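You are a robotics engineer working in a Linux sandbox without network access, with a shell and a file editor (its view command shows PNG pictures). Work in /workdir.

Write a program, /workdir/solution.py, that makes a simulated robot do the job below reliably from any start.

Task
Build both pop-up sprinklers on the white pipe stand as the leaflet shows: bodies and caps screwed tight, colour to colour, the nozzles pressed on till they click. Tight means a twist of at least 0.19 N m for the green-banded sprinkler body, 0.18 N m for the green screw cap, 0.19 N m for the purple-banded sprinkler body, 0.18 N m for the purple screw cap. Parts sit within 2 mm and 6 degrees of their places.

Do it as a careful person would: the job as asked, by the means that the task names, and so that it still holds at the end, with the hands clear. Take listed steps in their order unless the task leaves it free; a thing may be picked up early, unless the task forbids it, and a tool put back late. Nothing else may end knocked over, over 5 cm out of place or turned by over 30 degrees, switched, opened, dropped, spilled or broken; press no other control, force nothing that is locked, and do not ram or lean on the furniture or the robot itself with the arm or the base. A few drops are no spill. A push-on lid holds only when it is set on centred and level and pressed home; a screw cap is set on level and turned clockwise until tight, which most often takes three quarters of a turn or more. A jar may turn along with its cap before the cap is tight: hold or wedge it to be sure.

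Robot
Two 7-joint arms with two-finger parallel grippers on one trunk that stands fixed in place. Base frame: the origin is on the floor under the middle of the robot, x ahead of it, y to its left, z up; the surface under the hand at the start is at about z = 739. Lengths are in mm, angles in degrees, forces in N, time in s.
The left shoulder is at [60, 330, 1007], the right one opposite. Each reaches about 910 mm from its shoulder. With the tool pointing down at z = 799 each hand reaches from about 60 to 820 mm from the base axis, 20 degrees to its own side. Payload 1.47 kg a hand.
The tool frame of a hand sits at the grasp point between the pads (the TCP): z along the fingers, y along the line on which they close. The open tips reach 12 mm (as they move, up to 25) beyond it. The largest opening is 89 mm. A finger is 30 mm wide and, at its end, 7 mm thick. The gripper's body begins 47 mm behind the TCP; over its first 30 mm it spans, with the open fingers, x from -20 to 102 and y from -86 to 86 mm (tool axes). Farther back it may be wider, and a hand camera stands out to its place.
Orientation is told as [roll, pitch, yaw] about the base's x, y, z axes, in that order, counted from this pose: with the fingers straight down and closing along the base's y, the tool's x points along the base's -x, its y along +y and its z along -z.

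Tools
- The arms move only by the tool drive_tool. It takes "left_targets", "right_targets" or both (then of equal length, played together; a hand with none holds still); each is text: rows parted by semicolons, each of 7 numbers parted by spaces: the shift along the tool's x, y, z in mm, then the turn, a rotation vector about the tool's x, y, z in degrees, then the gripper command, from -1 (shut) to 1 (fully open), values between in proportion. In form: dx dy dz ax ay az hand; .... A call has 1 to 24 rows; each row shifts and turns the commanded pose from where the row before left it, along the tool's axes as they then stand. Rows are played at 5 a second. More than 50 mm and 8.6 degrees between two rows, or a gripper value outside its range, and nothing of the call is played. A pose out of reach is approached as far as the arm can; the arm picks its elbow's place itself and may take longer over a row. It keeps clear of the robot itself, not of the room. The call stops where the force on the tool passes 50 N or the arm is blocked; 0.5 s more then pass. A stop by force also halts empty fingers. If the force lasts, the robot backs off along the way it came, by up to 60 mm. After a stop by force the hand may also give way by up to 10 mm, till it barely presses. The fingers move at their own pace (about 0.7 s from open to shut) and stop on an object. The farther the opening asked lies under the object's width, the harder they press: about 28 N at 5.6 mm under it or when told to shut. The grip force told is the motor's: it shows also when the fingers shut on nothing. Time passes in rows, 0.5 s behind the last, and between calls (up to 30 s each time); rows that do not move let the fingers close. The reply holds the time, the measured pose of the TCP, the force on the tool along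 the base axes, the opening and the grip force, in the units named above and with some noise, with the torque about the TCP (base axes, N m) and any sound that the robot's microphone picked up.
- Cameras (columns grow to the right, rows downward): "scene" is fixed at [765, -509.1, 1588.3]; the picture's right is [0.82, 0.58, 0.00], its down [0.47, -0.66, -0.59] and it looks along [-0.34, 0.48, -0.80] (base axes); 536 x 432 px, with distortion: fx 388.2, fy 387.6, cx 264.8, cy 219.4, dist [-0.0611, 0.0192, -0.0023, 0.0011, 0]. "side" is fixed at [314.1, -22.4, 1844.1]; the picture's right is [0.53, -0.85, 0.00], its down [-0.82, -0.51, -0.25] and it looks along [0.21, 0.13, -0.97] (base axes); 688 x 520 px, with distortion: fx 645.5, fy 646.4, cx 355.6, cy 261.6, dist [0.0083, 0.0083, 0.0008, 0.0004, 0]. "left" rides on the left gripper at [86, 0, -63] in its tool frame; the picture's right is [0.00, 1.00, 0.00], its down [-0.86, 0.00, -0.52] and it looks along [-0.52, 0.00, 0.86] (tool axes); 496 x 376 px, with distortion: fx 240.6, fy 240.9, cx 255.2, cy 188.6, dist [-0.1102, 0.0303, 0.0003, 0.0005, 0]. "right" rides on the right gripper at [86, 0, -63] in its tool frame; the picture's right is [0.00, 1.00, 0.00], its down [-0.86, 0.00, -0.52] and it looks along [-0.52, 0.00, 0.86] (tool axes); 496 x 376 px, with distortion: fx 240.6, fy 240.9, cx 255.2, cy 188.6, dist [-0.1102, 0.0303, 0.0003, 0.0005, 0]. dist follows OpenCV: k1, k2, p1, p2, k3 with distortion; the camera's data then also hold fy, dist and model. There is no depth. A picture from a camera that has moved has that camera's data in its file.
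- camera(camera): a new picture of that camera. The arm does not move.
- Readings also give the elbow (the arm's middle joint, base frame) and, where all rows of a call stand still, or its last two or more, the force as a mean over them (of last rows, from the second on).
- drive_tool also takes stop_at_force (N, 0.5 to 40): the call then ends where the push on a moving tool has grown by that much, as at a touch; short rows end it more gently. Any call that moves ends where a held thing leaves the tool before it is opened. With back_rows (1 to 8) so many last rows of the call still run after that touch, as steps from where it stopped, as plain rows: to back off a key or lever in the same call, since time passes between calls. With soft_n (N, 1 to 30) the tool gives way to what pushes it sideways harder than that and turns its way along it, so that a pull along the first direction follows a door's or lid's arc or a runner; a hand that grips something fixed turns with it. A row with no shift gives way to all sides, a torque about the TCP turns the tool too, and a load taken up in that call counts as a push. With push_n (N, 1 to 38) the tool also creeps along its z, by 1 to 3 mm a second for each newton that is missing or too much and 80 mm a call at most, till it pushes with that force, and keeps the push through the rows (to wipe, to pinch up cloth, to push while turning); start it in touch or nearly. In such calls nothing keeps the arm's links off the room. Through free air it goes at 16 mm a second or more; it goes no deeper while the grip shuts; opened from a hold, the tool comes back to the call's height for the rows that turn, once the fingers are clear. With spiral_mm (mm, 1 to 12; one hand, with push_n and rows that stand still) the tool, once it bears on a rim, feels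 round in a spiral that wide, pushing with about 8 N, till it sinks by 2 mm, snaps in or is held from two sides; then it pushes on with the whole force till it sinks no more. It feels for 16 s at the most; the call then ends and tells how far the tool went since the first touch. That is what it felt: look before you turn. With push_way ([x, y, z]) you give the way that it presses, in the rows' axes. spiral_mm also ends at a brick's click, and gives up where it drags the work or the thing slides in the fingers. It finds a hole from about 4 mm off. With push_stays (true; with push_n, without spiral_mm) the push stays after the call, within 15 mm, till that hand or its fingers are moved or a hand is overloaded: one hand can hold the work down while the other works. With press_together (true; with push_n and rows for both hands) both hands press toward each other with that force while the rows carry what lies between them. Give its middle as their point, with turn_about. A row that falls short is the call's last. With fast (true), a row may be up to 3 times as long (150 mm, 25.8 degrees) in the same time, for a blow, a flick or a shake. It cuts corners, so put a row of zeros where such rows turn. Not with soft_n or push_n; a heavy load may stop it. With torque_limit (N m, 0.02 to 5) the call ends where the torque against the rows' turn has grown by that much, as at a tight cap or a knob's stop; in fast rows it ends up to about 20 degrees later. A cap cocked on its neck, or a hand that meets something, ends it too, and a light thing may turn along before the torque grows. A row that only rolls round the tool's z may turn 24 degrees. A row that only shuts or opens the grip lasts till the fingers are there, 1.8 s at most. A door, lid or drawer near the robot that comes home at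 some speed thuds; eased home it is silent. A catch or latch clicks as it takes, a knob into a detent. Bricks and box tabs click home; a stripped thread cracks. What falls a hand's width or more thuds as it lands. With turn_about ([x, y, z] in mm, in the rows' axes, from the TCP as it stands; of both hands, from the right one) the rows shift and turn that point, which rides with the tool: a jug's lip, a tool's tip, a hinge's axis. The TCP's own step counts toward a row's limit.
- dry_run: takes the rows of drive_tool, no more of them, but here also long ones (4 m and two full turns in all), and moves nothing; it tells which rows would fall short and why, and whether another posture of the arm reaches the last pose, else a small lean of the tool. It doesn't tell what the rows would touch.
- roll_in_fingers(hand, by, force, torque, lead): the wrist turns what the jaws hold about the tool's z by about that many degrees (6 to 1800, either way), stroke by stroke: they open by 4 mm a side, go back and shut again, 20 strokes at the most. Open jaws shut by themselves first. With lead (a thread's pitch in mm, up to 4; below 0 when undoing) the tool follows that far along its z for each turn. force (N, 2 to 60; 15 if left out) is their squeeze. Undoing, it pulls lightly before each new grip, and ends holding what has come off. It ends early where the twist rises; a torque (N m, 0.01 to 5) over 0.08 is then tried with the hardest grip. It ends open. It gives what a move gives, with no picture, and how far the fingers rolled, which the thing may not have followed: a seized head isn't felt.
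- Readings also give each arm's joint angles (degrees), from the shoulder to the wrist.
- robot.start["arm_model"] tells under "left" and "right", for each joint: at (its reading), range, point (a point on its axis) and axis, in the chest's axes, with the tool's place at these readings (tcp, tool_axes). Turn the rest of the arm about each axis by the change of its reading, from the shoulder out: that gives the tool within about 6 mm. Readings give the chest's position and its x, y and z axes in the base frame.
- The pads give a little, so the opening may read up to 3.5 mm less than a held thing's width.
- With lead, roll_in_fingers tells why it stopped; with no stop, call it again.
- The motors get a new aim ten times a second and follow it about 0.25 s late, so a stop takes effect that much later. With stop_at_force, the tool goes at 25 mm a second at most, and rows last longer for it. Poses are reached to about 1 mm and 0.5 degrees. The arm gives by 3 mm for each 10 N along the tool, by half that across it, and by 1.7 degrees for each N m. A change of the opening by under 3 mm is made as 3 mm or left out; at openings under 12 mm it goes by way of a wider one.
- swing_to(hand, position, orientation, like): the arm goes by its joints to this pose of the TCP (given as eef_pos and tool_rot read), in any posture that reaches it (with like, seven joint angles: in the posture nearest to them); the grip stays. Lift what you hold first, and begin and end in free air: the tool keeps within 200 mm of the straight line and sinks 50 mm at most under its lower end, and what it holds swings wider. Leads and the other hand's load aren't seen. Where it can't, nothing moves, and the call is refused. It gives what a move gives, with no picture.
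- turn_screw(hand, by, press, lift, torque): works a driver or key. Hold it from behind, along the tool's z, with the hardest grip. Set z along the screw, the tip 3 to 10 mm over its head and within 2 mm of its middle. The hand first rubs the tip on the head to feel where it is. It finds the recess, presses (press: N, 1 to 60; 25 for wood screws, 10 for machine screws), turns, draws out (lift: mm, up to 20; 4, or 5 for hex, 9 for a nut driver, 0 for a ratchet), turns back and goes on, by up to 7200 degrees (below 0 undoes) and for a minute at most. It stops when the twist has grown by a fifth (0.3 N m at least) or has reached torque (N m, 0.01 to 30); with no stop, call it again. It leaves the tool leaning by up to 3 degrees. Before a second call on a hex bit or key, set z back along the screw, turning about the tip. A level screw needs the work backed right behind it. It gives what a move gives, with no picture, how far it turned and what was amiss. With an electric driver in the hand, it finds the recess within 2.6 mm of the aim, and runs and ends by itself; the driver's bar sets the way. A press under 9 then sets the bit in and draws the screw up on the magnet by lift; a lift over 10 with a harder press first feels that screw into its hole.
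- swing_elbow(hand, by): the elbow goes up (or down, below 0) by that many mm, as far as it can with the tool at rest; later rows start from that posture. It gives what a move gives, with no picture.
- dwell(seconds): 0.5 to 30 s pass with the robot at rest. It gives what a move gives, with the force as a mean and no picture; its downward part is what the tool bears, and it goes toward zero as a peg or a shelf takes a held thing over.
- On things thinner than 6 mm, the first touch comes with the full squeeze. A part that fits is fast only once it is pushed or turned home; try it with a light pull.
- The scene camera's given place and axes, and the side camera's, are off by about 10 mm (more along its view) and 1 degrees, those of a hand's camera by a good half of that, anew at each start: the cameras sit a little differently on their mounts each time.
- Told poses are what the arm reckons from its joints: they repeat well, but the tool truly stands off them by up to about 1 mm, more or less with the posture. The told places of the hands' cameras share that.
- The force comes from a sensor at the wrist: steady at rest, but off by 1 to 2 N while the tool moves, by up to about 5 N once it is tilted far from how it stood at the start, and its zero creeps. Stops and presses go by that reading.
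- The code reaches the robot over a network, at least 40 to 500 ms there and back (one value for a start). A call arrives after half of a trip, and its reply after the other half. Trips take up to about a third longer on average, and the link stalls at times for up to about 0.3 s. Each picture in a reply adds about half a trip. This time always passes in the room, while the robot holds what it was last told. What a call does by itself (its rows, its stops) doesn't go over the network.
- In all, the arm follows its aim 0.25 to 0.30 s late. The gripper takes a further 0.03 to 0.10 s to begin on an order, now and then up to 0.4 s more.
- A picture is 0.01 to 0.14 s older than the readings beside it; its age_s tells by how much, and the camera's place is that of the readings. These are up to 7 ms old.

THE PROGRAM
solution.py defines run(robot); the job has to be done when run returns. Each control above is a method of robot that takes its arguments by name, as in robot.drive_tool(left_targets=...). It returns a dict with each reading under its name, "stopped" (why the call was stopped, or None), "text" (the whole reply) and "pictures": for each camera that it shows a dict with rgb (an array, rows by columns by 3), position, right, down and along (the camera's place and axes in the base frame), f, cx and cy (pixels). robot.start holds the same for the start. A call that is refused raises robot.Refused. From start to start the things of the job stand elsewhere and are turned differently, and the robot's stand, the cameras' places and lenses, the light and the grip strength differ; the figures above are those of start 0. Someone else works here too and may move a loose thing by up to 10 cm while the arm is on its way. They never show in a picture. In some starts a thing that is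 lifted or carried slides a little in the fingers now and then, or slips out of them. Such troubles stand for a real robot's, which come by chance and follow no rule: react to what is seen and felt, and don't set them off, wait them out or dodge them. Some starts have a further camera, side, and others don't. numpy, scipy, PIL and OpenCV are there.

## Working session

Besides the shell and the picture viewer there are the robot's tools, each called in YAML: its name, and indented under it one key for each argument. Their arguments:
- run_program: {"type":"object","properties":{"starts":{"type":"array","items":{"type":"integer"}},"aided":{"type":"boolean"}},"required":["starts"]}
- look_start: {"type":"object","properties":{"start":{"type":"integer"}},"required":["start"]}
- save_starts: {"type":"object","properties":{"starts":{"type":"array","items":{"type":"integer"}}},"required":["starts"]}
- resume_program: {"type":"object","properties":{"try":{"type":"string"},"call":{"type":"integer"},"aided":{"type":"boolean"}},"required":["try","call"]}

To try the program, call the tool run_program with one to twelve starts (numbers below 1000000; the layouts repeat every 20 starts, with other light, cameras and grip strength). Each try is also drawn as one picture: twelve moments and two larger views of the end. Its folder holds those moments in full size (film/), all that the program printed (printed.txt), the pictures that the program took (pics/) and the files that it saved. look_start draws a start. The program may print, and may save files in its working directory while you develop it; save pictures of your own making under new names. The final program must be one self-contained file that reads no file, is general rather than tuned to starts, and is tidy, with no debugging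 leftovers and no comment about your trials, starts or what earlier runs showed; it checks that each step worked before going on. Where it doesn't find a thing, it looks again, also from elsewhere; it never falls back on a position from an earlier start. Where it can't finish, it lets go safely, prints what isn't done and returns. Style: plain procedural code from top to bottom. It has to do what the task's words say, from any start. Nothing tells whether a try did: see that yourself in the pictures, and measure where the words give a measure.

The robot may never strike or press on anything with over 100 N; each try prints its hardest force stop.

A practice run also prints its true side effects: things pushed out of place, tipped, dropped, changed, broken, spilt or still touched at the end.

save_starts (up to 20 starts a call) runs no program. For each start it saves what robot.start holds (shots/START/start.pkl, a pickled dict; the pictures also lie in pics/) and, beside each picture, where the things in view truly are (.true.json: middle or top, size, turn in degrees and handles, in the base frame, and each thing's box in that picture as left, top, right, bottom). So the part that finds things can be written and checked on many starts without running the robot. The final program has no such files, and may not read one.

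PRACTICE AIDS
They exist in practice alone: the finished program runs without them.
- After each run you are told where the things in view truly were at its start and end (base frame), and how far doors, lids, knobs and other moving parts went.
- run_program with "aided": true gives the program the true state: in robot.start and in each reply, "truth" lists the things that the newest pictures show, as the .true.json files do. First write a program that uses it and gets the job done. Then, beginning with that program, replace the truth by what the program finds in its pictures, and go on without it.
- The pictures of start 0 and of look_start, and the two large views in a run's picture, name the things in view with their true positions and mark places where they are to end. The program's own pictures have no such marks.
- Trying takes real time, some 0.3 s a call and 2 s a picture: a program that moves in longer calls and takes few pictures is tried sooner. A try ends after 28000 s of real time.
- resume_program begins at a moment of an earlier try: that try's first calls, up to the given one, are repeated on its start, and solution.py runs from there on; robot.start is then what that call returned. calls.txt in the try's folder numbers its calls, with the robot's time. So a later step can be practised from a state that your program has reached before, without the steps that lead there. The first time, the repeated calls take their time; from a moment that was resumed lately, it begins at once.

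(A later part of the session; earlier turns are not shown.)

run_program:
  starts: [60,65,67,68,69,71]
  aided: true

```text
start 60: the program ran to its end; ended at 2921 s after 1878 calls; force stops 0; side effects: none; picture: runs/022_start60/film.png
truly, at the start (base frame, mm): white pipe stand middle [520.0, 86.0, 758.0], turned -78.0 degrees; short riser stem middle [349.0, 259.0, 781.0], turned 155.0 degrees; short riser spring middle [328.0, 456.0, 762.0], turned -28.0 degrees; wiper seal middle [710.0, 201.0, 739.0], turned 146.0 degrees; nozzle filter middle [518.0, 261.0, 743.0], turned -48.0 degrees; tall riser stem middle [687.0, -39.0, 799.0], turned 101.0 degrees; tall riser spring middle [423.0, -285.0, 791.0], turned -108.0 degrees; wiper seal middle [770.0, -220.0, 739.0], turned 34.0 degrees; nozzle filter middle [553.0, -313.0, 743.0], turned 98.0 degrees; green-banded sprinkler body middle [583.0, 440.0, 751.0], turned 14.0 degrees; green screw cap middle [363.0, 69.0, 741.0], turned 111.0 degrees; yellow spray nozzle middle [720.0, 87.0, 740.0], turned 92.0 degrees; purple-banded sprinkler body middle [590.0, -125.0, 751.0], turned -12.0 degrees; purple screw cap middle [595.0, -238.0, 741.0], turned 77.0 degrees; red spray nozzle middle [375.0, -52.0, 740.0], turned 107.0 degrees; wooden parts holder middle [433.0, -256.0, 751.0], turned -108.0 degrees
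truly, at the end (base frame, mm): white pipe stand middle [516.0, 86.0, 758.0], turned -79.0 degrees; short riser stem middle [491.0, 143.0, 839.0], turned 136.0 degrees; short riser spring middle [490.0, 143.0, 824.0], turned -81.0 degrees; wiper seal middle [491.0, 143.0, 861.0], turned 147.0 degrees; tall riser stem middle [513.0, 25.0, 857.0], turned 92.0 degrees; tall riser spring middle [514.0, 25.0, 841.0], turned -71.0 degrees; wiper seal middle [513.0, 25.0, 896.0], turned 3.0 degrees; green-banded sprinkler body middle [490.0, 142.0, 817.0], turned 162.0 degrees; green screw cap middle [490.0, 142.0, 858.0], turned -112.0 degrees; yellow spray nozzle middle [491.0, 143.0, 891.0], turned 89.0 degrees; purple-banded sprinkler body middle [513.0, 25.0, 834.0], turned 72.0 degrees; purple screw cap middle [513.0, 25.0, 893.0], turned -112.0 degrees; red spray nozzle middle [513.0, 26.0, 926.0], turned 124.0 degrees; wooden parts holder middle [379.0, 420.0, 751.0], turned -84.0 degrees
Trying again: the tall stem has left the fingers.
Trying again: the seal has left the fingers.
Trying again: the seal is not where it was.
Both sprinklers are built.

start 65: the program ran to its end; ended at 2714 s after 1777 calls; force stops 0; side effects: none; picture: runs/022_start65/film.png
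truly, at the start (base frame, mm): white pipe stand middle [598.0, -31.0, 760.0], turned 88.0 degrees; short riser stem middle [738.0, 0.0, 783.0], turned 92.0 degrees; short riser spring middle [747.0, 172.0, 763.0], turned 40.0 degrees; wiper seal middle [421.0, 65.0, 740.0], turned -128.0 degrees; nozzle filter middle [535.0, 152.0, 738.0], turned 53.0 degrees; tall riser stem middle [545.0, -252.0, 800.0], turned 12.0 degrees; tall riser spring middle [481.0, -454.0, 793.0], turned -93.0 degrees; wiper seal middle [697.0, -353.0, 740.0], turned 60.0 degrees; nozzle filter middle [488.0, -347.0, 744.0], turned 107.0 degrees; green-banded sprinkler body middle [616.0, 290.0, 752.0], turned -115.0 degrees; green screw cap middle [679.0, 197.0, 742.0], turned 175.0 degrees; yellow spray nozzle middle [662.0, 140.0, 742.0], turned 149.0 degrees; purple-banded sprinkler body middle [753.0, -187.0, 752.0], turned 69.0 degrees; purple screw cap middle [431.0, -105.0, 742.0], turned -55.0 degrees; red spray nozzle middle [631.0, -265.0, 742.0], turned 130.0 degrees; wooden parts holder middle [482.0, -424.0, 752.0], turned -93.0 degrees
truly, at the end (base frame, mm): white pipe stand middle [602.0, -31.0, 760.0], turned 86.0 degrees; short riser stem middle [613.0, -91.0, 841.0], turned 84.0 degrees; short riser spring middle [614.0, -91.0, 825.0], turned 12.0 degrees; wiper seal middle [621.0, 28.0, 897.0], turned -134.0 degrees; tall riser stem middle [620.0, 27.0, 858.0], turned 24.0 degrees; tall riser spring middle [619.0, 27.0, 843.0], turned 93.0 degrees; wiper seal middle [613.0, -92.0, 862.0], turned 84.0 degrees; nozzle filter middle [613.0, -92.0, 881.0], turned -53.0 degrees; green-banded sprinkler body middle [613.0, -92.0, 818.0], turned 35.0 degrees; green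 screw cap middle [613.0, -92.0, 859.0], turned 174.0 degrees; yellow spray nozzle middle [613.0, -91.0, 892.0], turned -172.0 degrees; purple-banded sprinkler body middle [620.0, 28.0, 835.0], turned -104.0 degrees; purple screw cap middle [620.0, 28.0, 894.0], turned 82.0 degrees; red spray nozzle middle [620.0, 27.0, 927.0], turned 152.0 degrees; wooden parts holder middle [482.0, -424.0, 752.0], turned -93.0 degrees
Trying again: the filter lies otherwise than it seemed.
Trying again: the filter lies otherwise than it seemed.
Both sprinklers are built.

start 67: the program ran to its end; ended at 3097 s after 1960 calls; force stops 0; side effects: none; picture: runs/022_start67/film.png
truly, at the start (base frame, mm): white pipe stand middle [560.0, 5.0, 767.0], turned -92.0 degrees; short riser stem middle [569.0, 240.0, 790.0], turned -13.0 degrees; short riser spring middle [616.0, 391.0, 770.0], turned 72.0 degrees; wiper seal middle [462.0, 191.0, 748.0], turned -12.0 degrees; nozzle filter middle [484.0, 476.0, 752.0], turned 168.0 degrees; tall riser stem middle [435.0, -389.0, 808.0], turned 38.0 degrees; tall riser spring middle [276.0, -345.0, 800.0], turned -93.0 degrees; wiper seal middle [363.0, -290.0, 748.0], turned -123.0 degrees; nozzle filter middle [368.0, -393.0, 752.0], turned -80.0 degrees; green-banded sprinkler body middle [479.0, 368.0, 759.0], turned 107.0 degrees; green screw cap middle [400.0, 79.0, 750.0], turned 75.0 degrees; yellow spray nozzle middle [464.0, 279.0, 749.0], turned -158.0 degrees; purple-banded sprinkler body middle [318.0, -215.0, 759.0], turned 170.0 degrees; purple screw cap middle [530.0, -290.0, 750.0], turned 6.0 degrees; red spray nozzle middle [355.0, -58.0, 749.0], turned 7.0 degrees; wooden parts holder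 middle [278.0, -315.0, 760.0], turned -93.0 degrees
truly, at the end (base frame, mm): white pipe stand middle [550.0, 8.0, 767.0], turned -95.0 degrees; short riser stem middle [539.0, 69.0, 848.0], turned -34.0 degrees; wiper seal middle [540.0, 69.0, 870.0], turned -35.0 degrees; nozzle filter middle [540.0, 69.0, 889.0], turned 126.0 degrees; tall riser stem middle [529.0, -50.0, 866.0], turned 80.0 degrees; tall riser spring middle [529.0, -49.0, 850.0], turned -53.0 degrees; wiper seal middle [529.0, -50.0, 905.0], turned -98.0 degrees; nozzle filter middle [528.0, -51.0, 924.0], turned 121.0 degrees; green-banded sprinkler body middle [540.0, 69.0, 825.0], turned -11.0 degrees; green screw cap middle [540.0, 69.0, 867.0], turned -166.0 degrees; yellow spray nozzle middle [539.0, 69.0, 900.0], turned 175.0 degrees; purple-banded sprinkler body middle [529.0, -51.0, 843.0], turned 95.0 degrees; purple screw cap middle [529.0, -51.0, 902.0], turned 170.0 degrees; red spray nozzle middle [529.0, -50.0, 935.0], turned 26.0 degrees; wooden parts holder middle [380.0, 386.0, 760.0], turned -94.0 degrees
Trying again: the green body has left the fingers.
Trying again: the filter is not under the hand.
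Trying again: the filter is not where it was.
Trying again: the filter has left the fingers.
Trying again: no hand can get at the filter.
Both sprinklers are built.

start 68: the program ran to its end; ended at 2794 s after 1561 calls; force stops 0; side effects: none; picture: runs/022_start68/film.png
truly, at the start (base frame, mm): white pipe stand middle [458.0, 99.0, 757.0], turned -90.0 degrees; short riser stem middle [642.0, 138.0, 780.0], turned 82.0 degrees; short riser spring middle [400.0, 344.0, 760.0], turned -143.0 degrees; wiper seal middle [278.0, 324.0, 737.0], turned 5.0 degrees; nozzle filter middle [333.0, 196.0, 741.0], turned -118.0 degrees; tall riser stem middle [278.0, 104.0, 797.0], turned -175.0 degrees; tall riser spring middle [379.0, -273.0, 790.0], turned -95.0 degrees; wiper seal middle [509.0, -137.0, 737.0], turned -145.0 degrees; nozzle filter middle [282.0, -376.0, 741.0], turned -114.0 degrees; green-banded sprinkler body middle [478.0, 477.0, 749.0], turned 172.0 degrees; green screw cap middle [463.0, 395.0, 739.0], turned 130.0 degrees; yellow spray nozzle middle [277.0, 151.0, 739.0], turned -170.0 degrees; purple-banded sprinkler body middle [560.0, -325.0, 749.0], turned -83.0 degrees; purple screw cap middle [424.0, -87.0, 739.0], turned -111.0 degrees; red spray nozzle middle [324.0, 91.0, 739.0], turned -26.0 degrees; wooden parts holder middle [381.0, -243.0, 749.0], turned -95.0 degrees
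truly, at the end (base frame, mm): white pipe stand middle [458.0, 92.0, 757.0], turned -93.0 degrees; short riser stem middle [446.0, 153.0, 838.0], turned 76.0 degrees; short riser spring middle [446.0, 152.0, 822.0], turned -173.0 degrees; wiper seal middle [446.0, 153.0, 860.0], turned -20.0 degrees; nozzle filter middle [447.0, 154.0, 879.0], turned -105.0 degrees; tall riser stem middle [440.0, 33.0, 855.0], turned 158.0 degrees; tall riser spring middle [439.0, 33.0, 840.0], turned -62.0 degrees; wiper seal middle [440.0, 33.0, 895.0], turned -128.0 degrees; nozzle filter middle [441.0, 33.0, 913.0], turned -35.0 degrees; green-banded sprinkler body middle [446.0, 153.0, 815.0], turned -24.0 degrees; green screw cap middle [446.0, 153.0, 857.0], turned -128.0 degrees; yellow spray nozzle middle [446.0, 153.0, 890.0], turned 173.0 degrees; purple-banded sprinkler body middle [441.0, 33.0, 833.0], turned -149.0 degrees; purple screw cap middle [441.0, 33.0, 892.0], turned 18.0 degrees; red spray nozzle middle [440.0, 33.0, 924.0], turned -34.0 degrees; wooden parts holder middle [323.0, 427.0, 749.0], turned -89.0 degrees
Both sprinklers are built.

start 69: the program ran to its end; ended at 2551 s after 1590 calls; force stops 0; side effects: none; picture: runs/022_start69/film.png
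truly, at the start (base frame, mm): white pipe stand middle [553.0, 222.0, 770.0], turned -81.0 degrees; short riser stem middle [411.0, 402.0, 793.0], turned -17.0 degrees; short riser spring middle [282.0, 417.0, 773.0], turned 149.0 degrees; wiper seal middle [494.0, 420.0, 750.0], turned -147.0 degrees; nozzle filter middle [318.0, 258.0, 754.0], turned 71.0 degrees; tall riser stem middle [611.0, 30.0, 810.0], turned -178.0 degrees; tall riser spring middle [482.0, -223.0, 803.0], turned -70.0 degrees; wiper seal middle [655.0, -32.0, 750.0], turned -170.0 degrees; nozzle filter middle [640.0, -62.0, 754.0], turned -178.0 degrees; green-banded sprinkler body middle [513.0, 554.0, 762.0], turned 49.0 degrees; green screw cap middle [391.0, 256.0, 752.0], turned 33.0 degrees; yellow spray nozzle middle [420.0, 497.0, 752.0], turned 30.0 degrees; purple-banded sprinkler body middle [649.0, -150.0, 762.0], turned 79.0 degrees; purple screw cap middle [761.0, -18.0, 752.0], turned 112.0 degrees; red spray nozzle middle [704.0, 161.0, 752.0], turned 5.0 degrees; wooden parts holder middle [472.0, -194.0, 762.0], turned -70.0 degrees
truly, at the end (base frame, mm): white pipe stand middle [550.0, 217.0, 770.0], turned -82.0 degrees; short riser stem middle [526.0, 275.0, 851.0], turned -47.0 degrees; short riser spring middle [526.0, 276.0, 835.0], turned 121.0 degrees; wiper seal middle [526.0, 275.0, 872.0], turned -180.0 degrees; nozzle filter middle [526.0, 276.0, 891.0], turned 72.0 degrees; tall riser stem middle [544.0, 157.0, 868.0], turned 175.0 degrees; tall riser spring middle [544.0, 156.0, 853.0], turned -51.0 degrees; wiper seal middle [544.0, 156.0, 907.0], turned -96.0 degrees; nozzle filter middle [545.0, 156.0, 927.0], turned -157.0 degrees; green-banded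 sprinkler body middle [526.0, 275.0, 828.0], turned -145.0 degrees; green screw cap middle [526.0, 275.0, 869.0], turned 168.0 degrees; yellow spray nozzle middle [526.0, 275.0, 902.0], turned 0.0 degrees; purple-banded sprinkler body middle [544.0, 156.0, 845.0], turned -156.0 degrees; purple screw cap middle [544.0, 156.0, 904.0], turned -75.0 degrees; red spray nozzle middle [544.0, 157.0, 938.0], turned 31.0 degrees; wooden parts holder middle [343.0, 537.0, 762.0], turned -78.0 degrees
Trying again: the green body lies otherwise than it seemed.
Both sprinklers are built.

start 71: the program ran to its end; ended at 6147 s after 3535 calls; force stops 0; side effects: none; picture: runs/022_start71/film.png
truly, at the start (base frame, mm): white pipe stand middle [415.0, 214.0, 775.0], turned 108.0 degrees; short riser stem middle [604.0, 191.0, 798.0], turned -14.0 degrees; short riser spring middle [468.0, 548.0, 779.0], turned 105.0 degrees; wiper seal middle [644.0, 333.0, 756.0], turned -42.0 degrees; nozzle filter middle [307.0, 362.0, 760.0], turned 110.0 degrees; tall riser stem middle [393.0, -24.0, 816.0], turned 121.0 degrees; tall riser spring middle [569.0, -104.0, 808.0], turned -53.0 degrees; wiper seal middle [718.0, 71.0, 756.0], turned -53.0 degrees; nozzle filter middle [667.0, -68.0, 760.0], turned -123.0 degrees; green-banded sprinkler body middle [577.0, 499.0, 768.0], turned -85.0 degrees; green screw cap middle [468.0, 471.0, 758.0], turned -72.0 degrees; yellow spray nozzle middle [612.0, 140.0, 757.0], turned -109.0 degrees; purple-banded sprinkler body middle [700.0, -246.0, 768.0], turned 22.0 degrees; purple screw cap middle [552.0, -272.0, 758.0], turned -80.0 degrees; red spray nozzle middle [547.0, -206.0, 757.0], turned -174.0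 degrees; wooden parts holder middle [328.0, 491.0, 768.0], turned -78.0 degrees
truly, at the end (base frame, mm): white pipe stand middle [398.0, 210.0, 775.0], turned 101.0 degrees; short riser stem middle [425.0, 154.0, 857.0], turned -34.0 degrees; short riser spring middle [424.0, 154.0, 841.0], turned 37.0 degrees; wiper seal middle [401.0, 271.0, 913.0], turned -63.0 degrees; nozzle filter middle [425.0, 155.0, 897.0], turned 18.0 degrees; tall riser stem middle [401.0, 272.0, 874.0], turned 147.0 degrees; tall riser spring middle [401.0, 273.0, 858.0], turned -31.0 degrees; wiper seal middle [424.0, 155.0, 878.0], turned -62.0 degrees; nozzle filter middle [439.0, 162.0, 895.0], turned -170.0 degrees; green-banded sprinkler body middle [424.0, 154.0, 834.0], turned 30.0 degrees; green screw cap middle [424.0, 154.0, 875.0], turned 10.0 degrees; yellow spray nozzle middle [612.0, 140.0, 757.0], turned -109.0 degrees; purple-banded sprinkler body middle [400.0, 271.0, 851.0], turned -118.0 degrees; purple screw cap middle [400.0, 271.0, 910.0], turned 64.0 degrees; red spray nozzle middle [547.0, -206.0, 757.0], turned -174.0 degrees; wooden parts holder middle [328.0, 491.0, 768.0], turned -78.0 degrees
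Trying again: the green body is not under the hand.
Trying again: the green body is not where it was.
Trying again: the filter has left the fingers.
Trying again: the filter lies otherwise than it seemed.
Trying again: the filter lies otherwise than it seemed.
Trying again: the filter lies otherwise than it seemed.
Trying again: the filter lies otherwise than it seemed.
Trying again: the filter is not on the green post.
Trying again: no hand can get at the filter.
Trying again: no hand can get at the filter.
Trying again: no hand can get at the filter.
Trying again: no hand can get at the filter.
Trying again: no hand can get at the filter.
Trying again: no hand can get at the filter.
Trying again: no hand can get at the filter.
Trying again: no hand can get at the filter.
Trying again: no hand can get at the filter.
Trying again: no hand can get at the filter.
Trying again: no hand can get at the filter.
Trying again: no hand can get at the filter.
Trying again: no hand can get at the filter.
Trying again: no hand can get at the filter.
Trying again: no hand can get at the filter.
Trying again: no hand can get at the filter.
Trying again: no hand can get at the filter.
Trying again: no hand can get at the filter.
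Trying again: no hand can get at the filter.
Trying again: no hand can get at the filter.
Trying again: no hand can get at the filter.
Trying again: no hand can get at the filter.
Trying again: no hand can get at the filter.
Trying again: no hand can get at the filter.
Trying again: no hand can get at the filter.
Trying again: no hand can get at the filter.
Trying again: no hand can get at the filter.
Trying again: no hand can get at the filter.
Trying again: no hand can get at the filter.
Trying again: no hand can get at the filter.
Stopped: the filter of the purple sprinkler could not be fitted. Not done: filter (purple), nozzle (green), nozzle (purple)
```

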